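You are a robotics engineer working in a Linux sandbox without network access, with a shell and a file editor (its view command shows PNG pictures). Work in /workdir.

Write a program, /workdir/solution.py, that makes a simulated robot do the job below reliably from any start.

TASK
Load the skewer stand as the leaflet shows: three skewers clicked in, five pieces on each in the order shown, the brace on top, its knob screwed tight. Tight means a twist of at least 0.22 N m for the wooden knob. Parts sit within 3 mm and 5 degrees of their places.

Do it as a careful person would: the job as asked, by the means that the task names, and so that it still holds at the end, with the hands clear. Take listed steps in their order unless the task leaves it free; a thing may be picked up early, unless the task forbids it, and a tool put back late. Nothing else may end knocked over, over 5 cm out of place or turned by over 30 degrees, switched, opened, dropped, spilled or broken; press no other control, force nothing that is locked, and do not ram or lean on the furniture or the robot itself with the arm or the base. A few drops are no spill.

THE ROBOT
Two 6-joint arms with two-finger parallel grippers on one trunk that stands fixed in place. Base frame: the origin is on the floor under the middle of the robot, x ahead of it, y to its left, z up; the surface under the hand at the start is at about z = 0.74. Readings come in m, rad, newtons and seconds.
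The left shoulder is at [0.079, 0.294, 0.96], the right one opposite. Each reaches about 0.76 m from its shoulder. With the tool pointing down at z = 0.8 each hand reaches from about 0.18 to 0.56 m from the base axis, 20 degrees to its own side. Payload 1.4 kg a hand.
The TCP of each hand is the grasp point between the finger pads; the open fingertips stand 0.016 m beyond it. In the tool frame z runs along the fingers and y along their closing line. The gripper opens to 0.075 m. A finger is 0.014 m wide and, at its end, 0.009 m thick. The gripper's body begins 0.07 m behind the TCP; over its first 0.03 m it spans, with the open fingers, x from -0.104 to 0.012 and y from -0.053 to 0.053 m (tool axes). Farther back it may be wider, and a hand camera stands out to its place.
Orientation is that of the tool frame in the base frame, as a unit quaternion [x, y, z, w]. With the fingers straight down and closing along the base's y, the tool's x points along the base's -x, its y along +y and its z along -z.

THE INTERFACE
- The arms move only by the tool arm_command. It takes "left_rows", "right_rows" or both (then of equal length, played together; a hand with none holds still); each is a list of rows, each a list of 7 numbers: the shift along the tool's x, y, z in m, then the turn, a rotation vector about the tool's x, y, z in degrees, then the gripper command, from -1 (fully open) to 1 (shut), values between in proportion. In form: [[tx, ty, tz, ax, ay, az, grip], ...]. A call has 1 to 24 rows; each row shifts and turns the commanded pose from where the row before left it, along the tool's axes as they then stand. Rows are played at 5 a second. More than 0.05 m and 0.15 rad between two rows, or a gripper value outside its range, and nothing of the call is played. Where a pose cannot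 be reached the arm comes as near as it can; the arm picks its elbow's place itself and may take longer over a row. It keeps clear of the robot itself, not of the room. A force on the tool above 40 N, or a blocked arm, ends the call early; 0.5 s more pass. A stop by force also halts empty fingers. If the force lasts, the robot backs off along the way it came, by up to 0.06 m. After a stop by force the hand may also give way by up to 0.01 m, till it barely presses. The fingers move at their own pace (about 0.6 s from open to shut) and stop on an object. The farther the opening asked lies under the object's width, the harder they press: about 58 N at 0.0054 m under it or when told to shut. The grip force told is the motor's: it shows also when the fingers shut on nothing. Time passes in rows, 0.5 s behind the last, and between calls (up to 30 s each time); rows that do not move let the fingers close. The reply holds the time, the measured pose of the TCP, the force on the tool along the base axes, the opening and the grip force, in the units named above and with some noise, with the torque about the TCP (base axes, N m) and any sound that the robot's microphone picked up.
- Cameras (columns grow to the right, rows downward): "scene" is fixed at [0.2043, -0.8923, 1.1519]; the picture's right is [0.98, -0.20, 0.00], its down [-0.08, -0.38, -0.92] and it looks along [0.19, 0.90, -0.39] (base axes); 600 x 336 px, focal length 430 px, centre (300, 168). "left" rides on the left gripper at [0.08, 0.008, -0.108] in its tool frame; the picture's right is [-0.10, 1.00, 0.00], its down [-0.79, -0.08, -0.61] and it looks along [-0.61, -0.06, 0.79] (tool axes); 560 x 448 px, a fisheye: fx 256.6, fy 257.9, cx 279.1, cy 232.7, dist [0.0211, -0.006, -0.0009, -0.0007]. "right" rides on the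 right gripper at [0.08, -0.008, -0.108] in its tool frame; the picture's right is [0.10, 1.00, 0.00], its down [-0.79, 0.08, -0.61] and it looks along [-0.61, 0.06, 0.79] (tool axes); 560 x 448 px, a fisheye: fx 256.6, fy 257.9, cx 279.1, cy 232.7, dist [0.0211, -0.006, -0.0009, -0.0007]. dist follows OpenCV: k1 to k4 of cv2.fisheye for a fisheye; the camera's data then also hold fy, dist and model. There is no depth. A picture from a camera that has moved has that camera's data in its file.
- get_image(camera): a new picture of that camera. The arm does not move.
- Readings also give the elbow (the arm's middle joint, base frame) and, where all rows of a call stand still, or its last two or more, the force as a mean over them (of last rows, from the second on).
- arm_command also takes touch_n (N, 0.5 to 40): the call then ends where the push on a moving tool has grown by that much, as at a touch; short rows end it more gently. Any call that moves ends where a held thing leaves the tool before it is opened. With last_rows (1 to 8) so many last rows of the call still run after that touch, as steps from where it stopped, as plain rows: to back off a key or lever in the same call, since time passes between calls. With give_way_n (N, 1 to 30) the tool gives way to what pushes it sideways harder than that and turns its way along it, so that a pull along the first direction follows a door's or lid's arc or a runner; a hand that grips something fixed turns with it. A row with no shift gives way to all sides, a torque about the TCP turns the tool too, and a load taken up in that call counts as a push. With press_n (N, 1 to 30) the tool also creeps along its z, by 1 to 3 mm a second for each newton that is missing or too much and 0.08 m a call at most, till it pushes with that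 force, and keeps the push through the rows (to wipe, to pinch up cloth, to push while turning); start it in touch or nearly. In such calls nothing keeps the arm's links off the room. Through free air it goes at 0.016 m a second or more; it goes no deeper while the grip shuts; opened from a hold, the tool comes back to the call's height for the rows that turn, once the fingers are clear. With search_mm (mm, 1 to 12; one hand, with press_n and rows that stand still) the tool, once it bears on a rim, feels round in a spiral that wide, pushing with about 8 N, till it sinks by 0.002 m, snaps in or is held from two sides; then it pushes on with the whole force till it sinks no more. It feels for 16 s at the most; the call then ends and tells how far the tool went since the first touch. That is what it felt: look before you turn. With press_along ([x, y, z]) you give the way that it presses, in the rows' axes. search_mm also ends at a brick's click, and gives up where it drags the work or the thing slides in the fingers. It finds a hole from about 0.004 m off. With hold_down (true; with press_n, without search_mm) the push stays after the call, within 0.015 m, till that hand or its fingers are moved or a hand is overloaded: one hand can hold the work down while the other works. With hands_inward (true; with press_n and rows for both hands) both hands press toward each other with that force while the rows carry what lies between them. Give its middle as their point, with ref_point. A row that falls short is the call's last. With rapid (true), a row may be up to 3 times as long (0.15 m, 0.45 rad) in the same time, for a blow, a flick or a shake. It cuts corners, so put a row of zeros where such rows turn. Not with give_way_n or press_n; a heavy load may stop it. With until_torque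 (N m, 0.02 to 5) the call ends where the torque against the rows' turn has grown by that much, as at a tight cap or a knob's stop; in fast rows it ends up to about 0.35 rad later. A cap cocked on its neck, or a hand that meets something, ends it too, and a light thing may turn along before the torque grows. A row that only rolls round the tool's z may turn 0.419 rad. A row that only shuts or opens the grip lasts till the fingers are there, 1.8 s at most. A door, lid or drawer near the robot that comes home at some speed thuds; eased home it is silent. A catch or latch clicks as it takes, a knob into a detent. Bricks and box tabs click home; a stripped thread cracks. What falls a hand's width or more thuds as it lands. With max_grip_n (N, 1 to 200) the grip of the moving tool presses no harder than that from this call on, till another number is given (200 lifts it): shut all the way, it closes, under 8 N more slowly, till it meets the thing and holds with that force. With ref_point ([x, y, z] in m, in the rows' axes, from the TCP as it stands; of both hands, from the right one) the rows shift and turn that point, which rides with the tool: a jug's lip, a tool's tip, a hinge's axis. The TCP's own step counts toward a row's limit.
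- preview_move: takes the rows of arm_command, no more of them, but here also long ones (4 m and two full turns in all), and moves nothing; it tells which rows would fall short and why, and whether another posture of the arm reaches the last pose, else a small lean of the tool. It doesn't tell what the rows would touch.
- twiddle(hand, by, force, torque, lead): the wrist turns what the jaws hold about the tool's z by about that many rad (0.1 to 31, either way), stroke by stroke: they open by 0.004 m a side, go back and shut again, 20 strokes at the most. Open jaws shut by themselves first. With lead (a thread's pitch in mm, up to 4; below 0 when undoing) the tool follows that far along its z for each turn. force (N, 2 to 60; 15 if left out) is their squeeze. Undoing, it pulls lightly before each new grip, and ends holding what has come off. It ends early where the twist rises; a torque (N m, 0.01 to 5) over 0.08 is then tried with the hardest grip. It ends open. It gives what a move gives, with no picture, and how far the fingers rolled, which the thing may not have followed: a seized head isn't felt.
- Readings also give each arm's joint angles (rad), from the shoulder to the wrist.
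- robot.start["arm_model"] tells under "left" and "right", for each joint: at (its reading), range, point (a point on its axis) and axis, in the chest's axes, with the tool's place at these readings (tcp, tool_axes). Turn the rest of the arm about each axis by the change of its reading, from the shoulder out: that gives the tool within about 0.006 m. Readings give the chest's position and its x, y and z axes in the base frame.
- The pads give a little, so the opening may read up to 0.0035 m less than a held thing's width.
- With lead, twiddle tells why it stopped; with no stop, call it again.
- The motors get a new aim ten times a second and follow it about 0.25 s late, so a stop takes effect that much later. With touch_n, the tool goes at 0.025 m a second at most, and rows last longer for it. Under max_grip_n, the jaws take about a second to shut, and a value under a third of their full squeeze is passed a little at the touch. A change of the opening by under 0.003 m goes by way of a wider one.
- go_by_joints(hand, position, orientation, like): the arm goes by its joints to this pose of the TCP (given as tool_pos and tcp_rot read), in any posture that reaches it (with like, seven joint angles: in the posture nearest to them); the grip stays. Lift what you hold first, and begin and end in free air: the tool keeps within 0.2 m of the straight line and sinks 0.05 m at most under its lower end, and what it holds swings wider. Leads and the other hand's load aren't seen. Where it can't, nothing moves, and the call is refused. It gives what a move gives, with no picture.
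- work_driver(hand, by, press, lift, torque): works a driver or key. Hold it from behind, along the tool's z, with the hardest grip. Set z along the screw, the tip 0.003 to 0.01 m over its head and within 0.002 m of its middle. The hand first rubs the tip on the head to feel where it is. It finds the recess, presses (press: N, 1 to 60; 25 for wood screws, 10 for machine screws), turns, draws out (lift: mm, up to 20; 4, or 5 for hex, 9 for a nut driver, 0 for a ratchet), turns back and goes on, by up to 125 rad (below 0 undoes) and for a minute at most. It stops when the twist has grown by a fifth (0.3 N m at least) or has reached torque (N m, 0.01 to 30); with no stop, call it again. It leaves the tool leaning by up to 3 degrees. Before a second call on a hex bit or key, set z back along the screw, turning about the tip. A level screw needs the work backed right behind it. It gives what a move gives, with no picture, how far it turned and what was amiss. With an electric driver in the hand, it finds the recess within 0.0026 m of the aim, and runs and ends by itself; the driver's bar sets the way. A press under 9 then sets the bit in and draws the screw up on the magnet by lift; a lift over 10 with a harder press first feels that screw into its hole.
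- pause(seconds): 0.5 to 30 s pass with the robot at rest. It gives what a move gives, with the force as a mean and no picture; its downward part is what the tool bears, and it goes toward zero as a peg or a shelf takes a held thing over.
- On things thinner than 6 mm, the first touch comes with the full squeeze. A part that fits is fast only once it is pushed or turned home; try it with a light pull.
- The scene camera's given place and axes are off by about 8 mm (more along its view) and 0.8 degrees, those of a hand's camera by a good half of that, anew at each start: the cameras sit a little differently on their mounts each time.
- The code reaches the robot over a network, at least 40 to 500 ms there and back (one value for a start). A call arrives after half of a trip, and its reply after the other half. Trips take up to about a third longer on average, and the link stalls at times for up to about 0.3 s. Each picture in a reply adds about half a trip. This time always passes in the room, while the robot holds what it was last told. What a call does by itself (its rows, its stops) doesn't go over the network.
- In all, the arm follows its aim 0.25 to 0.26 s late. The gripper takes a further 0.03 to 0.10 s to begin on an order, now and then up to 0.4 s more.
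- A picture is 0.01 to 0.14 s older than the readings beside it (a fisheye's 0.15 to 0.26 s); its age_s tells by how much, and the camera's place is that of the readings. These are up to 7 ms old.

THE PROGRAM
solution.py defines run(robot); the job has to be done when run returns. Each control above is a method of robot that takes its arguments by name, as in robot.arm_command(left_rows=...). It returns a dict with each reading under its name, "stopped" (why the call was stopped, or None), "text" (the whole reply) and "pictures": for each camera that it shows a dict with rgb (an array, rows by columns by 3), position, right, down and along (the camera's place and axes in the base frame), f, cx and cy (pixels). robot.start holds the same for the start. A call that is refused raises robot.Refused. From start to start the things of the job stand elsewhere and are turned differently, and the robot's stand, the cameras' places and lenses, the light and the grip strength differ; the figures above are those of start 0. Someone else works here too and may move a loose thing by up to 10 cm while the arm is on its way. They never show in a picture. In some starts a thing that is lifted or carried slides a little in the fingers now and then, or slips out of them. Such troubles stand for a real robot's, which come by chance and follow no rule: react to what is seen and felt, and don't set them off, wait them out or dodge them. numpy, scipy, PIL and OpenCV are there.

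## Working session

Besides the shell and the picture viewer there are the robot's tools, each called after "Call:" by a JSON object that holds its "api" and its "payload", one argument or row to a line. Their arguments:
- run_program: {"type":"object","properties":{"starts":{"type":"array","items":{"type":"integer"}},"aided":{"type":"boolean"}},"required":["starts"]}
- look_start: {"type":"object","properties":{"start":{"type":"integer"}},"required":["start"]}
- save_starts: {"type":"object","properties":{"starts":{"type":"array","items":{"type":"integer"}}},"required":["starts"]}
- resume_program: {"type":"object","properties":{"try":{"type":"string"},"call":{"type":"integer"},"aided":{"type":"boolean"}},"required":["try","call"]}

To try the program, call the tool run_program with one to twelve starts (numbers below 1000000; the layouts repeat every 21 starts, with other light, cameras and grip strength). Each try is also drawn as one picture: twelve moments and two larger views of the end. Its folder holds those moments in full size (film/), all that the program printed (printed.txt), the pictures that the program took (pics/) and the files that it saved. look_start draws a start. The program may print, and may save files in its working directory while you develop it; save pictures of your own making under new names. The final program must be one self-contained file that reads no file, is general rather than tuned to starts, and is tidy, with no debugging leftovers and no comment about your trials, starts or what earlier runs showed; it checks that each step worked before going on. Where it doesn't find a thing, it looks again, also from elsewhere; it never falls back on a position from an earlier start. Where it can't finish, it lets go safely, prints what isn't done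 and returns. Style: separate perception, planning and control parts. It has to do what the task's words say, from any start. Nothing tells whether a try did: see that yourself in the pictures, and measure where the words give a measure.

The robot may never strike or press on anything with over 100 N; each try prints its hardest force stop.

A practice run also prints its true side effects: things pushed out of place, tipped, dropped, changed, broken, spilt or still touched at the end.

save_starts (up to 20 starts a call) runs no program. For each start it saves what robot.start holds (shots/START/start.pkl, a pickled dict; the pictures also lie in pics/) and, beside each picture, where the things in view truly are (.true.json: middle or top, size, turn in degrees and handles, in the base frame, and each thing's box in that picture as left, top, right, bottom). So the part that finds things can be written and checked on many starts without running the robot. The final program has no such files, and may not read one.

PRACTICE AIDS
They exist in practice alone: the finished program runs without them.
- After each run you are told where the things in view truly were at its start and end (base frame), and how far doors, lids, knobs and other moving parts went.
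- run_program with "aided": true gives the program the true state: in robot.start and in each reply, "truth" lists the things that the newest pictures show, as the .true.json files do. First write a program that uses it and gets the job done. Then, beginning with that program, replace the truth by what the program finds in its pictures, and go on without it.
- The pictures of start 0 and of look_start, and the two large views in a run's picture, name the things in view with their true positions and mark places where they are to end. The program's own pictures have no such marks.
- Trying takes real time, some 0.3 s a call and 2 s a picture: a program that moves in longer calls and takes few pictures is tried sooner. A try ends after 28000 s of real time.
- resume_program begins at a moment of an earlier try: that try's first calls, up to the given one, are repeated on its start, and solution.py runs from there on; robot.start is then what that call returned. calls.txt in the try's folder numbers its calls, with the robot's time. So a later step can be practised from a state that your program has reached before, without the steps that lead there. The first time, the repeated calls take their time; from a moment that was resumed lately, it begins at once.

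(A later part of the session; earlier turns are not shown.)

```bash
cd /workdir/dev; cat m5_plan.py
```

```text
# ======================================================================================
# Planning
# ======================================================================================

HOVER = 50 * MM
LIFT = 30 * MM
OVERHEAD = 22 * MM
LEAD_IN = 5 * MM
LEAST = 1.5 * MM

# The angles between the fingers and a thing's axis in the holds.
TILTS = np.array([-40, -30, -20, -10, 0, 10, 18, 25, 32, 38, 44, 48, 52, 57, 64]) * DEG
CROSSWISE = np.array([-77, -64, -52, 77, 90]) * DEG

# The tilts (degrees) at which things may be let go on the table so that they come to rest at the first of them.
UPRIGHT = {**{kind: (0, 12, 24) for kind in PIECES}, BRACE: (0,), KNOB: (0, 8, 15)}
LYING = {**{kind: (90,) for kind in PIECES}, KNOB: (70, 85, 100), SKEWER: (87, 65, 45)}


def hand_spheres(gap):
    """Spheres (x, y, z, radius) in the tool frame that enclose the fingers, the gripper and its camera."""
    rows = [(11.5, 4.5, -2.5, 2.5, 2), (5, 4.5, -15, 2.5, 3), (-2, 5, -27, 2, 4), (-16, 7, -40, 0, 4),
            (-31, 9, -58, -2, 5), (-47, 12, -72, -5, 5), (-60, 13, -88, -5, 5)]
    fingers = [(x, side * (gap / 2 / MM + r), z, r)
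               for z, r, *span in rows for x in np.linspace(*span) for side in (-1, 1)]
    body = [(x, y, -82, 12) for x in np.linspace(-92, 0, 6) for y in np.linspace(-41, 41, 6)]
    back = [(x, y, -105, 20) for x in (-80, -44, -8) for y in (-30, 0, 30)] + [(-44, 0, -140, 40)]
    camera = [(87, 0, -117, 26), (55, 0, -118, 18), (25, 0, -115, 18)]
    return np.array(fingers + body + back + camera) * MM


def carried_spheres(kind, held):
    return np.c_[held.points(kind.pucks[:, :3]), np.hypot(*kind.pucks[:, 3:].T)]


def upright_pucks(kind, pose):
    """Upright cylinders (x, y, z, radius, half height) that enclose a thing at pose."""
    radius, half = kind.pucks[:, 3:].T
    rise, lean = abs(pose.axis[2]), norm(pose.axis[:2])
    return np.c_[pose.points(kind.pucks[:, :3]), np.hypot(radius, half * lean), half * rise + radius * lean]


class Obstacles:
    """What the arm has to keep clear of: the table and the boards, what stands on them, and the room beyond the table's ends."""

    def __init__(self, scene, without=()):
        stand = np.array([(0, 0, 91, 5, 91), (0, 0, 152, 10, 3)] + [(*at[:2] / MM, 13, 10.5, 13) for at in SOCKETS]) * MM
        pucks = [np.c_[scene.stand.points(stand[:, :3]), stand[:, 3:]]]
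        pucks += [upright_pucks(thing.kind, thing.pose) for thing in scene.loose if thing not in without]
        pucks += [upright_pucks(thing.kind, scene.stand @ thing.pose) for thing in scene.fitted]
        self.pucks, self.tray, self.tried = np.vstack(pucks), scene.stand.p, scene.tried
        self.boards = [(pose, np.r_[np.array(BOARD_SIZES[name]) * MM / 2 + 4 * MM, BOARD]) for name, pose in scene.boards.items()]
        slope = about(1, -55 * DEG)
        self.boxes = [(Pose([0, 0, 0.4]), (0.165, 0.42, 0.4)), (Pose([0, 0, 1.0]), (0.11, 0.2, 0.4)),
                      (scene.leaflet @ Pose(slope @ [0.15, 0, -0.05], slope), (0.15, 0.215, 0.05)),
                      (scene.boards["wood"] @ HOLDER, np.r_[HOLDER_SIZE, 22] * MM / 2)]
        self.boxes += [(scene.table @ Pose([0, end * (TABLE_SIZE[1] * MM / 2 + 0.33), 0]), (1, 0.3, 1)) for end in (-1, 1)]
        if not scene.brace_on_peg():
            self.boxes.append((scene.boards["wood"] @ PEG, (0.012, 0.012, 0.02)))

    @staticmethod
    def _from_boxes(boxes, points):
        outside = np.array([abs((points - pose.p) @ pose.R) - half for pose, half in boxes])
        return (norm(np.maximum(outside, 0)) + np.minimum(outside.max(-1), 0)).min(0)

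    def gaps(self, centres, radii):
        """For each set of spheres, its least distance from the floor and from everything else."""
        x, y, z = np.moveaxis(centres, -1, 0).astype(np.float32)
        radius, height = np.hypot(x - self.tray[0], y - self.tray[1]), z - TABLE
        floor = np.minimum(height - TRAY * (radius < 0.104), self._from_boxes(self.boards, centres))
        rim = np.hypot(radius - 0.104, np.maximum(height - 0.0145, 0)) - 0.004
        rest = np.minimum(rim, self._from_boxes(self.boxes, centres))
        low, high = centres.reshape(-1, 3).min(0) - 0.09, centres.reshape(-1, 3).max(0) + 0.09
        extent = self.pucks[:, [3, 3, 4]]
        near = np.all((self.pucks[:, :3] + extent > low) & (self.pucks[:, :3] - extent < high), 1)
        for px, py, pz, radius, half in self.pucks[near].astype(np.float32):
            out, over = np.sqrt((x - px) ** 2 + (y - py) ** 2) - radius, abs(z - pz) - half
            rest = np.minimum(rest, np.where((out > 0) & (over > 0), np.sqrt(out ** 2 + over ** 2), np.maximum(out, over)))
        return (floor - radii).min(-1), (rest - radii).min(-1)

    def arm_gaps(self, kin, q, spheres):
        centres = np.concatenate([kin.true_pose(q).points(spheres[:, :3]), kin.forearm(q)], -2)
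        return self.gaps(centres, np.r_[spheres[:, 3], [0.042] * 4])


def via_postures(kin, ends):
    """Postures that a route may pass through: the ends, lifted and drawn in, and a scatter between them."""
    tools = kin.true_pose(ends)
    inward = unit((kin.base - tools.p) * [1, 1, 0])
    shifts = np.array([rise * UP + back * inward for rise in (0.02, 0.05, 0.1, 0.16, 0.23) for back in (0, 0.05, 0.12)])
    lifted, room = kin.readings_for(tools[None].shifted(shifts))
    chance = np.random.default_rng(0)
    blend = np.clip(chance.uniform(-0.3, 1.3, (250, 1)), 0, 1)
    scatter = chance.normal([0, -0.2, -0.1, 0, 0, 0], [0.2, 0.25, 0.3, 0.3, 0.1, 0.1], (250, 6))
    scatter += ends[0] + blend * (ends[1] - ends[0])
    usable = (kin.inverse(kin.forward(scatter))[1] > 0.1) & (kin.forward(scatter).axis[:, 2] < -0.2)
    return np.vstack([ends, lifted[room > 0.05], scatter[usable]])


def route(kin, start, goal, obstacles, spheres, margin):
    """Postures by which the arm gets from start to goal, or None.

    Away from the ends it keeps the margin, and twice that over the floor, where something unseen may lie.
    """
    ends = np.array([start, goal])
    tight, places = np.array(obstacles.arm_gaps(kin, ends, spheres)) - 2 * MM, kin.true_pose(ends).p
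    margins, from_body = np.array([[2 * margin], [margin]]), min(*kin.body_gap(ends), 8 * MM) - 2 * MM

    def free(q):
        away = norm(kin.true_pose(q).p[:, None] - places)
        least = np.minimum((tight[:, None] + 9 * margin * away).min(-1), margins)
        return np.all(obstacles.arm_gaps(kin, q, spheres) > least, 0) & (kin.body_gap(q) > from_body)

    nodes = via_postures(kin, ends)
    nodes = nodes[free(nodes) | (np.arange(len(nodes)) < 2)]
    points = kin.true_pose(nodes).p
    lengths = 0.05 + norm(points[:, None] - points) + 0.1 * abs(nodes[:, None] - nodes).max(-1)
    checked = set()
    for _ in range(250):
        before = dijkstra(lengths, indices=1, return_predecessors=True)[1]
        way = [0]
        while way[-1] > 1 or len(way) == 1:
            way.append(before[way[-1]])
        if way[-1] < 0:
            break
        for a, b in zip(way, way[1:]):
            if (a, b) not in checked and not free(np.linspace(nodes[a], nodes[b], int(lengths[a, b] / 0.015))).all():
                lengths[a, b] = lengths[b, a] = np.inf
                break
            checked.add((a, b))
        else:
            return nodes[way[1:]]
    return None


def strain(kin, obstacles, stops, spheres, least=LEAST):
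    """What it costs to pass through tool poses (the last array dimension); infinite where it can't be done."""
    q, room = kin.readings_for(stops)
    room = room.min(-1)
    cost = np.full(room.shape, np.inf)
    within = (room > 0.04 + 10 * least) & (stops.axis[..., 0, 2] < -0.2)
    if within.any():
        floor, rest = (gap.min(-1) for gap in obstacles.arm_gaps(kin, q[within], spheres))
        cost[within] = np.where(np.minimum(floor, rest) > least, 0, np.inf) + (
            ramp(room[within], 0.4, 0.05) ** 2 + 1.5 * kin.stretch(q[within]).max(-1) ** 2
            + 0.3 * ramp(floor, 0.008, 0) + 3 * ramp(rest, 0.012, 0) ** 2
            + 0.05 * np.sum((q[within][:, 0, 4:] - Kinematics.SQUARE[4:]) ** 2, -1))
    return cost


def holds(kind, makeshift=False):
    """Tool poses in a thing's own frame that grip it, and a cost for each.

    Makeshift holds, crosswise or with the very fingertips, only serve to move a piece to a better place on the table.
    """
    sectors = np.arange(0, 120, 15) * DEG if kind is BRACE else [0.0]
    tilts, shorts = (np.r_[TILTS, CROSSWISE], [0, 7 * MM]) if makeshift and kind in PIECES else (TILTS, [0.0])
    tilt, tip, azimuth, short = (a.ravel() for a in np.meshgrid(tilts, kind.tips, sectors, shorts))
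    R = leaning(azimuth, tilt)
    height = tip + 6 * MM * np.cos(tilt) + 7 * MM * abs(np.sin(tilt))
    hold = backed_off(Pose(height[:, None] * UP - R @ ANCHOR, R), short[:, None])
    cost = (tilt / (50 * DEG)) ** 2 + 2 * ramp(abs(tilt), 50 * DEG, 64 * DEG) + 20 * (tip - kind.tips.min())
    if kind is KNOB:
        from_below = Pose(-3 * MM * UP, about(0, np.pi)) @ hold
        return Pose(np.vstack([hold.p, from_below.p]), np.vstack([hold.R, from_below.R])), np.tile(cost, 2)
    if kind in PIECES:
        covered = kind.height / 2 - tip - short * np.cos(tilt)
        cost = np.where(np.isin(tilt, CROSSWISE), 0.5 + np.cos(tilt), cost) + 2 * (short > 0)
        return hold[covered > 5 * MM], (cost + 2 * ramp(covered, 11.5 * MM, 6.5 * MM))[covered > 5 * MM]
    return hold, cost


def squared(kind, held, gap):
    """A thing's pose in the tool frame once the jaws have centred it and, as far as their gap tells, laid it square."""
    gripped = held.inverse().point(ANCHOR) * UP
    R = turn_onto(held.axis, held.axis * [1, 0, 1]) @ held.R
    if kind in PIECES and kind.symmetry:
        turns = np.arange(-45, 46, 3) * DEG
        spans = np.ptp((R @ about(2, turns))[:, 1] @ kind.body.T, axis=1)
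        R = R @ about(2, turns[(abs(spans - MM - gap) + 0.003 * abs(turns)).argmin()])
    return Pose(held.point(gripped) * [1, 0, 1] - R @ gripped, R)


def backed_off(tool, distance):
    return tool.shifted(-distance * tool.axis)


def grasping(kin, obstacles, kind, grasps, least=LEAST):
    """What it costs to come in along the fingers, to grip and to lift; more for a grasp that has failed again and again."""
    stops = backed_off(grasps[..., None], np.array([0, 0.4, 1, 0])[:, None] * HOVER)
    tries = sum((norm(grasps.p - tried.p) < 0.02) & (np.sum(grasps.R * tried.R, (-1, -2)) > 2.85) for tried in obstacles.tried)
    return 1.5 * np.maximum(tries - 1, 0) + strain(kin, obstacles, stops.shifted(np.outer([0, 0, 0, LIFT], UP)),
                                                   hand_spheres(kind.opening), least)


def picking(kin, obstacles, thing, hold):
    """For each hold, the best tool pose that takes the thing so, and its cost."""
    grasps = (thing.pose @ thing.kind.sides)[None] @ hold[:, None]
    costs = grasping(kin, obstacles, thing.kind, grasps) + thing.kind.skews
    return grasps[np.arange(len(costs)), costs.argmin(1)], costs.min(1)


# Where a thing is to go. ways holds its poses, by alternative and by stop on the way down, and costs what
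# it costs to let go there. On the stand, seat is its last pose in the stand's frame and mouth the height
# at which its foot meets its mate; on the table both are None.
Goal = collections.namedtuple("Goal", "ways costs seat mouth")


def placing(kin, obstacles, kind, hold, goal, least=LEAST):
    """For each hold, the thing's first and last pose on its best way to the goal, and the cost."""
    stops = goal.ways[None] @ hold[:, None, None]
    costs = strain(kin, obstacles, stops[..., None], hand_spheres(kind.opening), least)
    costs = np.maximum.accumulate(costs, -1) + goal.costs
    way, stop = np.unravel_index(costs.reshape(len(costs), -1).argmin(1), costs.shape[1:])
    return goal.ways[way, 0], goal.ways[way, stop], costs.min((1, 2))


def stand_goal(scene, kind, at, mouth, rises, turns=0.0):
    """The goal with its seat at a point of the stand; the thing may be let go at the given rises above it."""
    entry = mouth - at[2] - kind.foot[2]
    stops = Pose(np.outer([entry + OVERHEAD, entry - LEAD_IN, *rises], UP), about(2, np.asarray(turns)))
    ways = (scene.stand @ Pose(at) @ spins(kind.symmetry * (kind is BRACE)))[:, None] @ stops[None]
    return Goal(ways, np.r_[np.inf, np.inf, 15 * np.array(rises)], Pose(at), mouth)


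def open_goals(scene, kind):
    """The places on the stand at which a thing of the kind is still wanted."""
    goals, tip = [], COLLAR_TOP + SKEWER_LENGTH
    for at in scene.seats(kind):
        if kind in PIECES:
            threaded = tip - at[2] - kind.height / 2 - 8 * MM
            goals.append(stand_goal(scene, kind, at, tip, np.linspace(threaded, max(threaded - 0.06, 4 * MM), 5)))
        elif kind is KNOB:
            goal = stand_goal(scene, kind, at, STUD_TOP, [7.5 * MM] * 3, np.array([0, 0, -30, -60, -90]) * DEG)
            goals.append(goal._replace(costs=np.r_[[np.inf] * 4, 0]))
        else:
            goals.append(stand_goal(scene, kind, at, STUD_TOP if kind is BRACE else SOCKET_TOP, [0]))
    return goals


def lowest(kind, R):
    """The height of a thing's lowest point over its origin, in the attitudes R."""
    return (R[..., 2, :] @ np.vstack([kind.body, kind.foot]).T).min(-1)


def table_goals(scene, kind, without=(), lying=False):
    """Free places where a thing can be set down, the roomiest first."""
    tilts = np.array((LYING if lying else UPRIGHT)[kind]) * DEG
    attitudes = (spins(0).R[:, None] @ about(1, np.union1d(tilts, -tilts))).reshape(-1, 3, 3)
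    costs = 3 * abs(angle_between(attitudes[..., 2], UP) - tilts[0])[:, None] + [np.inf, 0]
    middle = (kind.body[:, 2].max() + kind.body[:, 2].min()) / 2 * UP
    origins = -(attitudes @ middle) * [1, 1, 0] - np.outer(lowest(kind, attitudes), UP)
    obstacles, reach, spots = Obstacles(scene, without), norm(kind.body - middle).max(), []
    for x, y in itertools.product(np.arange(0.22 + reach, 0.58, 0.035), np.arange(-0.53 + reach, 0.4, 0.035)):
        at = np.array([x, y, TABLE])
        at[2], distance = scene.levels(at)[-1], norm((at - scene.stand.p)[:2])
        room = obstacles.gaps(np.array([[at + 0.015 * UP]]), reach)[1][0]
        level = abs(scene.over_edge(at)) > min(reach, 0.03) + 0.005 and scene.off_table(at) < -reach - 0.045
        if level and room > 0.012 and distance > 0.11:
            spots.append((min(room, 0.06) - 0.2 * distance, at))
    places = []
    for _, at in sorted(spots, key=lambda spot: -spot[0]):
        places += [at] * all(norm(at - other) > 0.06 for other in places)
    return [Goal(Pose(at + origins, attitudes)[:, None].shifted(np.outer([LIFT, 0], UP)), costs, None, None)
            for at in places[:20]]


def rested(kind, pose):
    """How a thing comes to rest that is let go on the table at pose."""
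    tilt = LYING[kind][0] * DEG if kind in LYING and angle_between(pose.axis, UP) > 35 * DEG else 0.0
    R = turn_onto(pose.axis, np.cos(tilt) * UP + np.sin(tilt) * unit(pose.axis * [1, 1, 0])) @ pose.R
    return Pose(pose.p + (lowest(kind, pose.R) - lowest(kind, R)) * UP, R)


# One hand takes thing with the tool at grasp, that is by hold, and lets go of it at the pose end of goal.
Transfer = collections.namedtuple("Transfer", "cost side thing grasp hold goal end")


def transfers(kins, scene, things, goals, without=()):
    """For each pair of a thing and the index of a goal, the cheapest transfer, where there is any."""
    kind, found = things[0].kind, {}
    hold, awkward = holds(kind, makeshift=goals[0].seat is None)
    for side, kin in kins.items():
        picks = [picking(kin, Obstacles(scene, [thing, *without]), thing, hold) for thing in things]
        usable = np.flatnonzero(np.any([np.isfinite(cost) for _, cost in picks], 0))
        for index, goal in enumerate(goals if len(usable) else ()):
            gone = things if len(things) == 1 else []
            _, ends, place = placing(kin, Obstacles(scene, [*gone, *without]), kind, hold[usable], goal)
            for thing, (grasps, pick) in zip(things, picks):
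                total = (awkward + pick)[usable] + place
                best = total.argmin()
                if total[best] < found.get((thing, index), [np.inf])[0]:
                    found[thing, index] = Transfer(total[best], side, thing, grasps[usable[best]], hold[usable[best]],
                                                   goal, ends[best])
    return found


def cheapest(options):
    return min(filter(None, options), key=lambda option: option.cost, default=None)


def direct_transfer(kins, scene, things, goals):
    """The first step of the cheapest way to bring things to goals, each with one hand and one grip, or None."""
    found = transfers(kins, scene, things, goals)
    slots = [*range(len(goals)), *[None] * (len(things) - len(goals))]
    plans = [[found[pair] for pair in zip(things, order) if pair in found] for order in set(itertools.permutations(slots))]
    return cheapest(min(plans, key=lambda plan: sum(step.cost - 20 for step in plan)))


def detour(kins, scene, thing, goals):
    """The cheapest transfer to a place on the table from which the thing can go on to one of the goals, or None.

    A knob has to stand upright before it goes on. One on its head is turned over in two goes, by way of its side.
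    """
    kind, best = thing.kind, None
    upturned, lying = kind is KNOB and thing.pose.axis[2] < -0.5, kind in LYING and abs(thing.pose.axis[2]) < 0.5
    upright = [] if kind is SKEWER else table_goals(scene, kind, [thing])
    places = upright * (not upturned) + (table_goals(scene, kind, [thing], lying=True) if upturned or lying else [])
    firsts = transfers(kins, scene, [thing], places).values() if places else []
    for first in sorted(firsts, key=lambda first: first.cost):
        if best and best.cost < first.cost + 1:
            break
        put = Thing(kind, rested(kind, first.end))
        unready = kind is KNOB and put.pose.axis[2] < 0.9
        onward = cheapest(transfers(kins, scene, [put], upright[:5] if unready else goals, [thing]).values())
        if onward:
            best = cheapest([best, first._replace(cost=first.cost + onward.cost + 2 * (unready and not upturned))])
    return best


def clearing(kins, scene, thing):
    """A transfer that takes away the nearest piece or the knob that hinders the taking of a thing, or None."""
    near = sorted((other for other in scene.loose if other is not thing and other.kind.skin),
                  key=lambda other: norm(other.pose.p - thing.pose.p))[:4]

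    def ways(gone):
        return sum(np.isfinite(picking(kin, Obstacles(scene, [thing, *gone]), thing, holds(thing.kind)[0])[1]).sum()
                   for kin in kins.values())

    for other in sorted(near, key=lambda other: -ways([other])):
        if ways(near) > ways([]):
            away = cheapest(transfers(kins, scene, [other], table_goals(scene, other.kind)[:8]).values())
            if away:
                return away
    return None


def next_transfer(kins, scene, kind):
    """What to move next so that a thing of the kind gets to the stand, or None."""
    things, goals = scene.of_kind(kind), open_goals(scene, kind)
    best = direct_transfer(kins, scene, things, goals) if things else None
    if best:
        failures = sum(norm(tried.p - best.grasp.p) < 0.025 for tried in scene.tried)
        best = best._replace(cost=best.cost + max(failures - 1, 0) + 10 * (kind is KNOB and best.thing.pose.axis[2] < 0.9))
    if best is None or best.cost > 4.5:
        detours = [detour(kins, scene, thing, goals) for thing in ([best.thing] if best else things)]
        best = cheapest([best and best._replace(cost=best.cost - 1), *detours])
    return best or cheapest(clearing(kins, scene, thing) for thing in things)


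def straying(kins, at):
    """How far a place for the stand lies outside the zone in which both hands work well on it."""
    return max(0.275 - at[0], at[0] - 0.5, *(norm((at - kin.base)[:2]) - 0.585 for kin in kins.values()))


def tray_passes(scene, end):
    """Whether the stand's tray has a free way to the pose end, and bare table there."""
    rim = scene.stand.toward(end, np.linspace(0, 1, 9)).points(0.1 * heading(np.arange(48) * np.pi / 24) + 0.012 * UP)
    floor, rest = Obstacles(scene.with_stand_at(end.shifted([-9, 0, 0]))).gaps(rim, 0.008)
    return scene.off_table(end.p) < -0.12 and floor[-1] > 3 * MM and rest.min() > min(rest[0] - MM, 6 * MM)


def stand_transfer(kins, scene, end):
    """The cheapest transfer that carries the stand by its stud to the pose end, or None."""
    hold, awkward = holds(STUD)
    usable = np.split(np.arange(len(awkward)), 2)[not scene.lacking(BRACE)]
    hold, options = STUD.twins[None] @ hold[usable][:, None], []
    stops = scene.stand.toward(end, [0, 0.5, 1])
    for side, kin in kins.items():
        cost = awkward[usable, None] + sum(grasping(kin, Obstacles(scene.with_stand_at(stops[i])), STUD, stops[i] @ hold)
                                           for i in range(3))
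        best = np.unravel_index(cost.argmin(), cost.shape)
        if np.isfinite(cost[best]):
            options.append(Transfer(cost[best], side, Thing(STUD, scene.stand), scene.stand @ hold[best], hold[best], None, end))
    return cheapest(options)


def homing(kins, free, scene):
    """A transfer by one of the free arms that brings the stand back within good reach, if it has been moved from there."""
    def cost(shift):
        return 4 * max(straying(kins, scene.stand.p + shift) + 0.03, 0) + norm(shift)

    if straying(kins, scene.stand.p) < 0 or not scene.lacking(KNOB):
        return None
    shifts = sorted(np.mgrid[-8:9, -8:9, 0:1].reshape(3, -1).T * 0.015, key=cost)
    ends = (scene.stand.shifted(shift) for shift in shifts if cost(shift) < cost(np.zeros(3)) - 0.05)
    ends = itertools.islice((end for end in ends if tray_passes(scene, end)), 8)
    return next(filter(None, (stand_transfer(free, scene, end) for end in ends)), None)


def best_stroke(kins, scene, knob):
    """The hand, its first pose and the angle of the longest clockwise stroke round the knob, or None."""
    azimuths, best = np.arange(270, -271, -10) * DEG, (0.0, None)
    obstacles, spheres = Obstacles(scene), hand_spheres(KNOB.opening)
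    for (side, kin), tilt in itertools.product(kins.items(), np.arange(0, 31, 5) * DEG):
        R = leaning(azimuths, tilt)
        tools = Pose(knob - 7 * MM * UP - R @ ANCHOR, R)
        usable = np.isfinite(strain(kin, obstacles, tools[:, None].shifted(np.outer([0, -0.008, 0.02], UP)), spheres))
        edges = np.flatnonzero(np.diff(np.r_[0, usable, 0])).reshape(-1, 2)
        for first, after in edges:
            spare = max(0, after - first - 20) // 2
            angle = azimuths[first + spare] - azimuths[after - 1 - spare]
            if angle - 2 * tilt > best[0]:
                best = (angle - 2 * tilt, (side, tools[first + spare], angle))
    return best[1]
```

```bash
cd /workdir/dev; cat m6_arm.py; cat rec.py
```

```text
# ======================================================================================
# Control
# ======================================================================================

class Arm:
    """Drives one arm along joint paths, making up for the friction in its joints.

    The joints' commanded angles can't be read: aim is an estimate of them, and doubt its variance.
    """

    DEAD_BAND = np.array([5, 11, 11, 7, 7, 6]) * 1e-3
    WIDEST = 0.075

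    def __init__(self, robot, side, readings):
        self.robot, self.side, self.readings = robot, side, readings
        self.kin = Kinematics(readings["arm_model"][side], np.array(readings["chest position"], float))
        self.aim, self.doubt = self.q, np.full(6, 0.005 ** 2)
        self.opening = self.WIDEST
        self.heard = ""

    def read(self, name):
        return np.array(self.readings[f"{self.side}_{name}"], float)

    @property
    def q(self):
        return self.read("joint angles")[self.kin.joints]

    @property
    def gap(self):
        return float(self.read("finger_gap"))

    def send(self, steps, **options):
        """Plays steps (shift and turn in the tool's axes) with the present opening; returns why it was stopped, or None."""
        grip, rows = float(np.clip(1 - 2 * self.opening / self.WIDEST, -1, 1)), []
        for shift, spin in np.reshape(steps, (-1, 2, 3)):
            count = 1 + int(max(norm(shift) / 0.049, norm(spin) / 0.148))
            rows += [[*map(float, np.r_[turn(-spin * i / count) @ shift, spin / DEG] / count), grip] for i in range(count)]
        for first in range(0, len(rows), 24):
            reply = self.robot.arm_command(**{self.side + "_rows": rows[first:first + 24]}, **options)
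            self.readings.update(reply)
            self.heard += " ".join(line for line in reply["text"].splitlines() if line.startswith("heard"))
            for line in reply["text"].splitlines():  #DEV
                if not line.startswith(('left_', 'right_', 'chest', 'left j', 'right j', 'clock', 'stops so far', 'taken')): print('    >', self.robot.n, line[:110])  #DEV
            if reply["stopped"] or "out of reach" in reply["text"]:
                return reply["stopped"] or "out of reach"
        return None

    def jaws(self, opening, **options):
        self.opening = opening
        self.send(np.zeros(6), **options)

    def relax(self):
        """Stops pushing."""
        self.follow(self.q[None], touching=True)

    def paced(self, path, stride):
        """The path cut into rows of at most stride, with a gentle start and end."""
        dense = np.vstack([np.linspace(a, b, 20, endpoint=False) for a, b in zip(path, path[1:])] + [path[-1]])
        tool = self.kin.forward(dense)
        swing = norm(turn_vector(np.swapaxes(tool.R[:-1], 1, 2) @ tool.R[1:]))
        bend = abs(np.diff(dense[:, 2])) / np.interp(self.kin.stretch(dense[1:]), [0, 0.25, 1], [0.16, 0.07, 0.025])
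        cost = np.r_[0, np.cumsum(np.max([norm(np.diff(tool.p, axis=0)) / stride, swing / 0.12, bend], 0) + 1e-9)]
        count = int(np.ceil(cost[-1] + 1.2)) if cost[-1] > 0.3 else 1
        pace = np.ones(count)
        pace[0], pace[-1] = 0.5, 0.3
        at = np.cumsum(pace) / pace.sum() * cost[-1]
        return np.stack([np.interp(at, cost, joint) for joint in dense.T], 1)

    def follow(self, goals, touching=False, **options):
        """Takes the joint readings through goals, one a row; returns why it was stopped, or None.

        A joint moves only once its aim leads it by the dead band, so the aims run ahead of the goals.
        A stretched arm strays, so it is checked after fewer rows. A stop leaves the aim at the tool.
        """
        rows = 6 if self.kin.stretch(goals).max() > 0.25 else 22
        for part in np.array_split(goals, -(-len(goals) // rows)):
            at, aims, run = self.q, [self.aim], np.zeros(6)
            lead, short = self.aim - at, abs(part[-1] - at) < 0.02
            for goal in part:
                step = (goal - at) * (abs(goal - at) > 1e-3)
                at, run = at + step, step + run * (np.sign(step) * run >= 0)
                lead = np.sign(run) * np.maximum(0.9 * self.DEAD_BAND, np.sign(run) * lead * short)
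                aims.append(at + lead)
            aimed = self.kin.forward(np.array(aims + aims[-1:]))
            steps = aimed[:-1].inverse() @ aimed[1:]
            stopped = self.send(np.hstack([steps.p, turn_vector(steps.R)]), **options)
            if stopped:
                self.aim, self.doubt = self.q, np.full(6, 0.01 ** 2)
                return stopped
            self.aim = aims[-1]
            if not touching:
                self.correct_aim(lead, abs(run) > 0.03)
        return None

    def correct_aim(self, lead, moved):
        """In free air, a joint that has moved trails its aim by the dead band, and none by much more."""
        surprise = (self.q + lead - self.aim) * moved
        self.doubt = np.maximum(self.doubt + 0.001 ** 2, surprise ** 2 - 0.007 ** 2)
        gain = self.doubt / (self.doubt + 0.004 ** 2) * moved
        limit = 1.3 * self.DEAD_BAND + 0.006
        self.aim, self.doubt = np.clip(self.aim + gain * surprise, self.q - limit, self.q + limit), self.doubt * (1 - gain)


class Hand(Arm):
    """An arm with its camera and its load (a thing with its pose in the tool frame), moved in terms of true poses."""

    def __init__(self, robot, side, readings):
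        super().__init__(robot, side, readings)
        tool = Pose(self.read("tool_pos"), Rotation.from_quat(self.read("tcp_rot")).as_matrix())
        self.mount = tool.inverse() @ camera_pose(readings["pictures"][side])
        self.load = None

    @property
    def tool(self):
        return self.kin.true_pose(self.q)

    @property
    def foot(self):
        """Where the lowest point on the load's axis is."""
        return self.foot_at(self.q)

    def foot_at(self, q):
        return (self.kin.true_pose(q) @ self.load.pose).point(self.load.kind.foot)

    def grips(self, kind):
        return max(kind.width - 5 * MM, 0.4 * kind.width) < self.gap < kind.opening - 8 * MM

    def look(self):
        picture = self.robot.get_image(camera=self.side)["pictures"][self.side]
        return View(picture, self.kin, self.q, self.mount, self.gap)

    def past_the_load(self, view):
        """The view without what the jaws hold."""
        parts = self.load.kind.parts if self.load else []
        return view.without([(view.tool @ self.load.pose).points(1.05 * part.body) for part in parts])

    def spheres(self):
        if self.load is None:
            return hand_spheres(max(self.gap, self.opening))
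        return np.vstack([hand_spheres(self.gap), carried_spheres(self.load.kind, self.load.pose)])

    def through(self, postures, stride=0.04):
        legs = zip([self.q, *postures], postures)
        return self.follow(np.vstack([self.paced(np.array(leg), stride) for leg in legs]))

    def line(self, goal, stride=0.015, **options):
        """Moves the tool straight toward goal, as far as it reaches; returns why it was stopped, or None."""
        fractions = np.linspace(0, 1, 2 + int(norm(goal.p - self.tool.p) / 0.01))[1:]
        path, room = self.kin.readings_for(self.tool.toward(goal, fractions))
        path = path[np.minimum.accumulate(room) > 0.01]
        return self.follow(self.paced(np.vstack([self.q, path]), stride), **options) if len(path) else "out of reach"

    def spin(self, tool, centre, angle, sink=0.0, stride=0.02, **options):
        """Takes the tool from the pose tool round the vertical through centre, sinking by sink on the way."""
        share = np.linspace(0, 1, 3 + int(abs(angle) / 0.15))
        poses = Pose(centre - np.outer(share * sink, UP), about(2, share * angle)) @ tool.shifted(-centre)
        path, room = self.kin.readings_for(poses)
        path = path[np.minimum.accumulate(room) > 0.01]
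        return self.follow(self.paced(path, stride), **options) if len(path) > 1 else "out of reach"

    def nudge(self, point, axes, shift, twist=0.0):
        """Shifts a point of the tool by a little along two axes and twists it, with the wrist alone, which is the most exact."""
        probes = self.kin.true_pose(self.q + np.vstack([np.zeros(6), np.eye(6)[3:] * 1e-4]))
        moved = np.c_[probes.point(point) @ axes[:, :2], turn_vector(probes.R @ probes.R[0].T) @ axes[:, 2]]
        weights = np.array([1, 1, 0.064 if twist else 0.002])
        step = np.linalg.lstsq((moved[1:] - moved[0]).T * 1e4 * weights[:, None], np.r_[shift, twist] * weights, rcond=None)[0]
        self.follow(np.array([self.q + np.r_[0, 0, 0, step / max(1, abs(step).max() / 0.1)]]))

    def short_of(self, grasp):
        """How far the jaws have yet to go to grasp, in its axes."""
        return (grasp.point(ANCHOR) - self.tool.point(ANCHOR)) @ grasp.R

    def centre(self, grasp):
        """Sets the jaws on the line along which they come in to grasp."""
        for tolerance in (1.5 * MM, 2 * MM, 2.5 * MM):
            if norm(self.short_of(grasp)[:2]) > tolerance:
                self.nudge(ANCHOR, grasp.R, self.short_of(grasp)[:2])

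    def close_in(self, grasp):
        """Takes the jaws to grasp, without turning them, or till they touch something."""
        self.line(self.tool.shifted(grasp.R @ self.short_of(grasp)), touch_n=12)

    def dipped(self, height):
        """The posture with the load's foot at height. Where the shoulder alone takes it nearly straight there,
        the other joints are left as they are, since every joint that moves adds to the error."""
        drop, way = self.foot[2] - height, self.foot_at(self.q + np.eye(6)[1] * 0.02) - self.foot
        if norm(way[:2]) < 0.35 * abs(way[2]):
            return self.q - np.eye(6)[1] * 0.02 * drop / way[2]
        return self.kin.readings_for(self.tool.shifted(-drop * UP))[0]

    def dip(self, height, **options):
        return self.follow(np.linspace(self.q, self.dipped(height), 4)[1:], **options)

    def aim_at(self, mouth, tolerance, yaw=None):
        """Sets the load, a little above mouth, so that a dip takes its foot there, turned to yaw if that matters."""
        for _ in range(6):
            if not 2.5 * MM < self.foot[2] - mouth[2] < 16 * MM:
                self.dip(mouth[2] + 7 * MM)
            miss = (mouth - self.foot_at(self.dipped(mouth[2])))[:2]
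            twist = 0.0 if yaw is None else wrap(yaw - bearing((self.tool @ self.load.pose).R[:, 0]), self.load.kind.symmetry)
            print('      aim', miss / MM, 'twist %.1f height %.1f' % (twist / DEG, (self.foot[2] - mouth[2]) / MM))  #DEV
            if norm(miss) < tolerance and abs(twist) < 0.7 * DEG:
                break
            self.nudge(self.load.pose.point(self.load.kind.foot), np.eye(3), miss, twist)

    def lower(self, mouth, depth, force):
        """Lowers the load's foot to depth below mouth, or till it meets the force; returns how deep it got."""
        self.line(self.tool.shifted(mouth - depth * UP - self.foot), touching=True, touch_n=force)
        print('    lowered %.1f of %.1f' % ((mouth[2] - self.foot[2]) / MM, depth / MM), 'off', (self.foot - mouth)[:2] / MM, 'F', self.read('contact_force'), 'gap %.1f' % (self.gap / MM))  #DEV
        return mouth[2] - self.foot[2]

    def wind_up(self, centre, torque):
        """Twists what the jaws hold clockwise by small steps; returns the torque that it bears, up to about torque."""
        resting = self.read("moment")[2]
        for _ in range(12):
            self.spin(self.tool, centre, -0.017, touching=True)
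            print('      twist %.2f' % (self.read("moment")[2] - resting), self.read("moment"), 'az %.1f' % (bearing(self.tool.R[:, 1]) / DEG))  #DEV
            if min(self.read("moment")[2], self.read("moment")[2] - resting) > torque:
                break
        return min(self.read("moment")[2], self.read("moment")[2] - resting)

# ---- development only ----
import pickle, time, glob as _glob, os as _os
KINDS_ = {k.name: k for k in PIECES + [SKEWER, BRACE, KNOB, STUD]}
def _enc(o):
    if isinstance(o, Pose): return ('@pose', o.p.copy(), o.R.copy())
    if isinstance(o, Kind): return ('@kind', o.name)
    if isinstance(o, Thing): return ('@thing', {k: _enc(v) for k, v in o.__dict__.items()})
    if isinstance(o, list): return [_enc(v) for v in o]
    if isinstance(o, dict): return {k: _enc(v) for k, v in o.items()}
    if isinstance(o, np.ndarray): return o.copy()
    return o
def _dec(o):
    if isinstance(o, tuple) and o and isinstance(o[0], str):
        if o[0] == '@pose': return Pose(o[1], o[2])
        if o[0] == '@kind': return KINDS_[o[1]]
        if o[0] == '@thing':
            t = Thing.__new__(Load if 'taken' in o[1] else Thing); t.__dict__ = _dec(o[1]); return t
    if isinstance(o, list): return [_dec(v) for v in o]
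    if isinstance(o, dict): return {k: _dec(v) for k, v in o.items()}
    return o
def snapshot(job):
    return dict(scene=job.scene and _enc(job.scene.__dict__),
                hands={s: _enc({**{k: v for k, v in h.__dict__.items() if k not in ('robot', 'readings', 'kin')}, 'error': h.kin.error, 'q': h.q, 'gap': h.gap}) for s, h in job.hands.items()})
def restore(job, snap):
    job.scene = Scene.__new__(Scene); job.scene.__dict__ = {'tried': [], **_dec(snap['scene'])}; job.scene.__dict__.setdefault('table', on_table([job.scene.boards['wood'].p[0] + 0.125, -0.035]))
    for s, h in job.hands.items():
        d = _dec(snap['hands'][s]); h.kin.error = d.pop('error'); d.pop('q'); d.pop('gap'); h.__dict__.update(d)
class Rec:
    def __init__(s, robot):
        s._r=robot; s.start=robot.start; s.Refused=robot.Refused; s.log=[('start',{},robot.start)]; s.tag=''; s.n=0; s.job=None
    def __getattr__(s,n):
        f=getattr(s._r,n)
        def g(**k):
            s.n+=1
            snap=s.job and snapshot(s.job)
            r=f(**k); s.log.append((n,dict(k,tag=s.tag,snap=snap),r)); return r
        return g
    def save(s):
        s.log.append(('end',dict(snap=s.job and snapshot(s.job)),{}))
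        for i in range(0,len(s.log),70): pickle.dump(s.log[i:i+70],open('log_%02d.pkl'%(i//70),'wb'))
def resumed(robot, folder, call):
    """A job in the state it had after the given call of an earlier try."""
    log=[e for f in sorted(_glob.glob('/workdir/runs/%s/log*.pkl'%folder)) for e in pickle.load(open(f,'rb'))]
    now=robot.start; robot.start=log[0][2]; job=Job(robot); readings=job.hands['left'].readings
    for n,k,r in log[1:call+1]:
        if 'clock' in r: readings.update(r)
    restore(job,log[call+1][1]['snap']); robot.log=log[:call+1]; robot.n=call; robot.job=job
    return job
_follow=Arm.follow
def _logged(self,goals,*p,**o):
    a=(self.q,self.aim-self.q,self.doubt.copy());r=_follow(self,goals,*p,**o)
    self.robot.log[-1][1]['follow']=(self.side,*a,goals,self.q,self.aim-self.q);return r
Arm.follow=_logged
np.set_printoptions(suppress=True,precision=2,linewidth=200)
_run=run
_init=Job.__init__
def _job_init(self,robot):
    _init(self,robot); robot.job=self
Job.__init__=_job_init
def main(robot): _run(robot)
def run(robot):
    robot=Rec(robot)
    try: main(robot)
    finally: robot.save()
```

```bash
cd /workdir/dev; cat m3_view.py
```

```text
# ======================================================================================
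# Perception: pictures, outlines and model fitting
# ======================================================================================

IMAGE_RADIUS = 270
ANCHOR = np.array([-1.5, 0, 10]) * MM
FINGER_OUTLINE = np.array([[-31.1, 0.7, -13.4], [-17.9, -0.3, 1.0], [-5.7, -0.7, 12.3], [-4.1, -0.7, 14.0],
                           [4.8, -0.5, 14.0], [6.3, 1.5, 15.6], [5.3, 5.4, -1.3], [5.7, 7.0, -11.6],
                           [5.2, 16.6, -33.7]]) * MM
FINGER_ROOT = np.array([[-75, 0, -52], [5, 0, -45], [5, 28, -55]]) * MM


def sample(image, uv):
    flat = np.asarray(uv, np.float32).reshape(-1, 2)
    pad = -len(flat) % 256
    grid = np.pad(flat, ((0, pad), (0, 0))).reshape(-1, 256, 2)
    values = cv2.remap(image, grid, None, cv2.INTER_LINEAR).reshape((-1,) + image.shape[2:])
    return values[:len(flat)].reshape(np.shape(uv)[:-1] + image.shape[2:])


def blank(mask, rim):
    rim = rim.round().astype(np.int32)
    cv2.fillPoly(mask, [rim], 0)
    cv2.polylines(mask, [rim], True, 0, 3)


def camera_pose(picture):
    axes = np.transpose([picture["right"], picture["down"], picture["along"]])
    return Pose(picture["position"], nearest_rotation(axes))


class View:
    """One fisheye picture of a hand camera: its optics, its pose and its colour classes."""

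    def __init__(self, picture, kin, q, mount, gap):
        self.image = np.asarray(picture["rgb"], np.float32)
        self.focal = np.array([picture["f"], picture["fy"]])
        self.centre = np.array([picture["cx"], picture["cy"]])
        self.bend = np.r_[picture["dist"][::-1], 1.0]
        self.kin, self.q, self.gap = kin, q, gap
        grey = self.image[385:445, 230:330].mean((0, 1))
        level = np.log(cv2.GaussianBlur(self.image, (0, 0), 0.7) + 3) - np.log(grey + 3)
        red, yellow = level[..., 0] - level[..., 1], level[..., 1] - level[..., 2] - 0.02
        self.hue, self.chroma, self.light = np.arctan2(yellow, red) / DEG, np.hypot(red, yellow), level.mean(2)
        self.classes = {}
        self.remount(mount)

    def remount(self, mount):
        self.mount, self.pose = mount, self.kin.true_pose(self.q) @ mount
        self.free = self._past_the_gripper()

    def _past_the_gripper(self):
        free = np.zeros(self.light.shape, np.uint8)
        cv2.circle(free, tuple(int(c) for c in self.centre), IMAGE_RADIUS, 1, -1)
        free[:3], free[338:] = 0, 0
        for side in (-1, 1):
            finger = (np.vstack([FINGER_OUTLINE, FINGER_ROOT]) + [0, self.gap / 2, 0]) * [1, side, 1]
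            blank(free, cv2.convexHull(self.pixels(self.mount.inverse().points(finger)).astype(np.float32)))
        return free.astype(np.float32)

    def without(self, bodies):
        """This view, with whatever the convex bodies cover left out."""
        view = copy.copy(self)
        view.free = self.free.copy()
        for body in bodies:
            rim = silhouette(self, Pose(np.zeros(3)), body)[1]
            if norm(rim - self.centre).min() < IMAGE_RADIUS:
                blank(view.free, rim)
        return view

    @property
    def tool(self):
        return self.pose @ self.mount.inverse()

    def pixels(self, local):
        off_axis = norm(local[..., :2]) + 1e-12
        angle = np.arctan2(off_axis, local[..., 2])
        radius = angle * np.polyval(self.bend, np.minimum(angle, 1.3) ** 2)
        return local[..., :2] * (radius / off_axis)[..., None] * self.focal + self.centre

    def project(self, points):
        return self.pixels((np.asarray(points) - self.pose.p) @ self.pose.R)

    def rays(self, uv):
        flat = (np.asarray(uv, float) - self.centre) / self.focal
        angle = radius = norm(flat) + 1e-12
        for _ in range(5):
            angle = radius / np.polyval(self.bend, angle ** 2)
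        local = np.concatenate([flat * (np.sin(angle) / radius)[..., None], np.cos(angle)[..., None]], -1)
        return local @ self.pose.R.T

    def on_level(self, uv, height):
        """Where the rays through uv meet the level plane at height."""
        rays, eye = self.rays(uv), self.pose.p
        return eye + rays * ((height - eye[2]) / np.minimum(rays[..., 2], -0.02))[..., None]

    def sees(self, points):
        return sample(self.free, self.project(points)) > 0.99

    def at(self, name, points):
        return sample(self.colour(name), self.project(points))

    def colour(self, name):
        """How much each pixel looks like the named material, from 0 to 1."""
        if name not in self.classes:
            self.classes[name] = MATERIALS[name](self).astype(np.float32)
        return self.classes[name]

    def tinted(self, hues, chromas):
        return ramp(self.hue, *hues[:2]) * ramp(self.hue, *hues[:1:-1]) * ramp(self.chroma, *chromas)

    def skin(self, pixels):
        """The hue and the chroma of the patch that the pixels span, apart from where it is dazzling or glossy."""
        hull = cv2.fillConvexPoly(np.zeros_like(self.free), cv2.convexHull(pixels.astype(np.int32)), 1)
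        inside = hull * self.free > 0
        if not inside.any():
            return np.nan, np.nan
        peak = self.image[inside].max(1)
        return np.median(self.hue[inside][peak <= max(250, np.percentile(peak, 15))]), np.percentile(self.chroma[inside], 80)

    def blobs(self, name, least=12):
        """The pixels of each patch of a material."""
        mask = (self.colour(name) * self.free > 0.5).astype(np.uint8)
        count, labels, stats, _ = cv2.connectedComponentsWithStats(mask, connectivity=4)
        return [np.argwhere(labels[y:y + h, x:x + w] == i)[:, ::-1] + [x, y]
                for i, (x, y, w, h, area) in enumerate(stats) if i and area >= least]


def light_wood(view):
    """The wooden board has the table's hue, but is more golden than the table, even in a glare."""
    wooden = view.tinted((38, 45, 64, 72), (0.1, 0.14))
    golden = np.log(np.maximum(view.chroma * np.sin(view.hue * DEG), 0.01)) + 0.5 * view.light
    return wooden * ramp(golden - np.median(np.r_[golden[wooden * view.free > 0.5], 0]), 0.14, 0.32)


MATERIALS = {
    "onion": lambda v: v.tinted((-80, -60, -8, 4), (0.10, 0.2)),
    "pork": lambda v: v.tinted((-5, 5, 28, 38), (0.12, 0.22)) * ramp(v.chroma, 0.56, 0.44),
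    "sausage": lambda v: v.tinted((-5, 5, 30, 40), (0.28, 0.42)),
    "meat": lambda v: v.tinted((-5, 5, 30, 40), (0.06, 0.14)),
    "pickle": lambda v: v.tinted((78, 86, 115, 130), (0.22, 0.42)),
    "pineapple": lambda v: v.tinted((60, 68, 84, 90), (0.3, 0.55)),
    "brass": lambda v: v.tinted((50, 62, 86, 95), (0.3, 0.7)),
    "dark": lambda v: ramp(v.chroma, 0.24, 0.12) * ramp(v.light, 0.55, 0.3),
    "steel": lambda v: ramp(v.chroma, 0.25, 0.13) * ramp(v.light, -0.1, 0.2),
    "white": lambda v: ramp(v.chroma, 0.24, 0.16) * ramp(v.light, 0.6, 0.9),
    "wood": light_wood,
    "table": lambda v: v.tinted((32, 40, 62, 70), (0.14, 0.23)),
    "knob": lambda v: v.tinted((22, 28, 42, 47), (0.3, 0.4)),
    "shade": lambda v: -v.light,
}


def lathe(*profile, corners=36):
    """Points on a body of revolution given as (radius, height) pairs in mm."""
    circle = heading(np.arange(corners) * 2 * np.pi / corners)
    return np.vstack([radius * circle + height * UP for radius, height in profile]) * MM


def slab(length, width, corner, *profile):
    """Points on a box with rounded corners; profile gives (inset, height) pairs, all in mm."""
    angles = (np.arange(4)[:, None] + np.linspace(0, 1, 7)).ravel() * np.pi / 2
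    centres = np.repeat([[1, 1, 0], [-1, 1, 0], [-1, -1, 0], [1, -1, 0]], 7, 0) * [length / 2 - corner,
                                                                                width / 2 - corner, 0]
    return np.vstack([centres + (corner - inset) * heading(angles) + height * UP for inset, height in profile]) * MM


# A convex part of a thing. Only its outline above floor counts; with no material, any edge will do.
Part = collections.namedtuple("Part", "material body floor", defaults=[-1.0])


def silhouette(view, pose, body, spacing=3.0):
    """Evenly spaced points of a convex body on its outline, their pixels and outward normals."""
    eye = pose.inverse() @ view.pose
    sight = body - eye.p
    along = unit(sight.mean(0))
    across = unit(np.cross(along, eye.R[:, 1]))
    flat = sight @ np.stack([across, np.cross(along, across)], 1) / np.maximum(sight @ along, 1e-3)[:, None]
    first = body[cv2.convexHull((flat * 1000).astype(np.float32), returnPoints=False)[:, 0]]
    loop = np.vstack([first, first[:1]])
    into_camera = eye.inverse()
    run = np.r_[0, np.cumsum(norm(np.diff(view.pixels(into_camera.points(loop)), axis=0)) + 1e-9)]
    at = np.linspace(0, run[-1], int(np.clip(run[-1] / spacing, 16, 140)), endpoint=False) + 1e-3
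    points, ahead = (np.stack([np.interp(s, run, c) for c in loop.T], 1) for s in (at, at + 0.01))
    uv = view.pixels(into_camera.points(points))
    normal = unit((view.pixels(into_camera.points(ahead)) - uv)[:, ::-1] * [1, -1])
    return points, uv, normal * np.sign(np.sum(normal * (uv - uv.mean(0))))


def find_edges(view, material, uv, normal, reach):
    """Where the material ends along each normal, to a fraction of a pixel, and whether it does."""
    steps = np.arange(-reach - 3, reach + 3.01, 0.5)
    line = uv[:, None] + normal[:, None] * steps[:, None]
    k = np.arange(6, len(steps) - 6)
    if material:
        total = np.cumsum(np.pad(sample(view.colour(material), line), ((0, 0), (1, 0))), 1)
        drop = (total[:, k] - total[:, k - 6] - total[:, k + 7] + total[:, k + 1]) / 6
    else:
        level = np.log(sample(view.image, line) + 20)
        drop = np.tanh(2.5 * norm(level[:, k - 2] - level[:, k + 2]))
    best = np.argmax(drop - 0.25 * (steps[k] / reach) ** 2, 1)
    found, offset = drop[np.arange(len(uv)), best] > 0.3, steps[k][best]
    for _ in range(2):
        across = offset[:, None] + np.arange(-3, 3.01, 0.5)
        rgb = sample(view.image, uv[:, None] + normal[:, None] * across[..., None])
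        inner, outer = rgb[:, :3].mean(1), rgb[:, -3:].mean(1)
        contrast = np.sum((inner - outer) ** 2, 1) + 1e-6
        share = np.einsum("nsc,nc->ns", rgb[:, 2:-2] - outer[:, None], inner - outer) / contrast[:, None]
        offset = offset + np.clip(np.clip(share, 0, 1).sum(1) * 0.5 - 2.25, -1, 1) * (contrast > 100)
    return uv + normal * offset[:, None], found


def trace(view, pose, parts, reach):
    """Matches a thing's outline to the picture: its points, their edges, normals and which were found."""
    outlines = [silhouette(view, pose, part.body) for part in parts]
    heights = [part.body.mean(0) @ pose.R[2] for part in parts]
    matches = []
    for part, height, (points, uv, normal) in zip(parts, heights, outlines):
        shown = (sample(view.free, uv + 1.5 * normal) > 0.99) & (points[:, 2] > part.floor)
        for other, above, (_, rim, _) in zip(parts, heights, outlines):
            if other is not part and (above > height or other.material and other.material == part.material):
                rim = rim.astype(np.float32)
                shown &= [cv2.pointPolygonTest(rim, tuple(map(float, p)), False) < 0 for p in uv + 2 * normal]
        edge, found = find_edges(view, part.material, uv, normal, reach)
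        matches.append((points[shown], edge[shown], normal[shown], found[shown]))
    return [np.concatenate(column) for column in zip(*matches)]


def descend(misses, x, reach, edges):
    """Robust Gauss-Newton steps on x, whose prior is the unit normal; the first misses are in pixels."""
    for softness in (reach, reach / 2, reach / 4):
        miss = misses(x)
        slope = np.stack([misses(x + step) - miss for step in np.eye(len(x)) * 1e-4], 1) * 1e4
        weight = np.ones(len(miss))
        weight[:edges] = 1 / (1 + (miss[:edges] / softness) ** 2) / max(0.6, reach / 3) ** 2
        information = slope.T @ (slope * weight[:, None]) + np.eye(len(x))
        x = x - np.linalg.solve(information, slope.T @ (weight * miss) + x)
    return x, information


class Fit:
    """The parameters x of place(x) that lay a thing's outline on its edges in the views.

    spread is how far x is expected to lie from zero. support counts the outline points that lie on
    edges, agreement is their share of those in sight, and doubt the standard deviation of x.
    """

    def __init__(self, views, parts, place, spread, reaches=(5, 3, 2), start=0.0):
        spread = np.asarray(spread, float)
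        scaled = start / spread
        for reach in reaches:
            matches = [trace(view, place(scaled * spread), parts, reach) for view in views]
            found = np.concatenate([match[3] for match in matches])

            def misses(y):
                pose = place(y * spread)
                return np.concatenate([np.sum((view.project(pose.points(points)) - edge) * normal, 1)
                                       for view, (points, edge, normal, _) in zip(views, matches)])[found]

            scaled, information = descend(misses, scaled, reach, found.sum())
        self.x, self.pose = scaled * spread, place(scaled * spread)
        self.support = float(np.sum(np.exp(-(misses(scaled) / 1.2) ** 2)))
        self.agreement = self.support / max(len(found), 12)
        self.doubt = np.sqrt(np.diag(np.linalg.inv(information))) * spread


def fit_pose(views, parts, pose, spread, reaches=(5, 3, 2)):
    """Fits a thing near pose; spread is (level shift, height, tilt, turn about the vertical)."""
    return Fit(views, parts, pose.nudged, np.array(spread)[[0, 0, 1, 2, 2, 3]], reaches)


def track(view, parts, pose, frame, spread, glossy, roughly):
    """Refits a thing close to the camera; spread is how far it may have shifted and turned in frame.

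    Its colour tells roughly where it is across the line of sight. Gloss breaks up colours, so its size, which
    tells the distance, is taken from plain edges, and so is the tilt of a glossy thing. The fit's merit
    also counts how much of the outline lies where the colour ends.
    """
    def place(x):
        return frame @ Pose(x[:3], turn(x[3:])) @ frame.inverse() @ pose

    coloured, start = parts[:1] + [part for part in parts[1:] if part.material], 0.0
    if roughly:
        sight = np.r_[unit(pose.p - view.pose.p) @ frame.R, 0, 0, 0]
        across = np.eye(6) - np.outer(sight, sight)
        start = across @ Fit([view], coloured, lambda x: place(across @ x),
                             np.r_[[5 * MM] * 3, [0.1 * DEG] * 2 if glossy else spread[3:5], spread[5]], (10, 4)).x
    fit = Fit([view], [part._replace(material=None) for part in parts], place, spread, (4, 3, 2, 2)[roughly:], start)
    found = trace(view, fit.pose, coloured, 2)[3]
    bordered = found.sum() / max(len(found), 12)
    fit.agreement, fit.merit = min(fit.agreement, 2 * bordered), fit.agreement + 0.3 * bordered
    return fit


def fit_mount(views):
    """Where the camera truly sits on the hand, from the outline of the open fingers."""
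    counts = [5, 6, 4, 1, 1, 5, 4, 7]
    rim = np.array([(a + (b - a) * (i + 0.5) / n, b - a)
                    for a, b, n in zip(FINGER_OUTLINE, FINGER_OUTLINE[1:], counts) for i in range(n)])
    view, mirror = views[0], np.array([1, -1, 1])
    points = rim[:, 0] + [0, view.gap / 2, 0]
    points = view.mount.inverse().points(np.vstack([points, points * mirror]))
    ahead = points + 0.01 * np.vstack([rim[:, 1], -rim[:, 1] * mirror]) @ view.mount.R
    normal = unit((view.pixels(ahead) - view.pixels(points))[:, ::-1] * [1, -1])
    shifts = np.mgrid[-12:13, -12:13, -21:22:3].reshape(3, -1).T * MM
    uv = view.pixels(points - shifts[:, None])
    score = sum(np.clip(sample(v.light, uv + 1.5 * normal) - sample(v.light, uv - 1.5 * normal), -0.1, 0.3).mean(1)
                for v in views)
    shift = shifts[score.argmax()]
    for reach in (3, 2):
        edges = [find_edges(v, "shade", view.pixels(points - shift), normal, reach) for v in views]
        shift = least_squares(lambda s: np.concatenate([np.sum((view.pixels(points - s) - edge) * normal, 1)[found]
                                                        for edge, found in edges]),
                              shift, loss="cauchy", f_scale=0.5, x_scale=MM).x
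    return Pose(view.mount.point(shift), view.mount.R)
```

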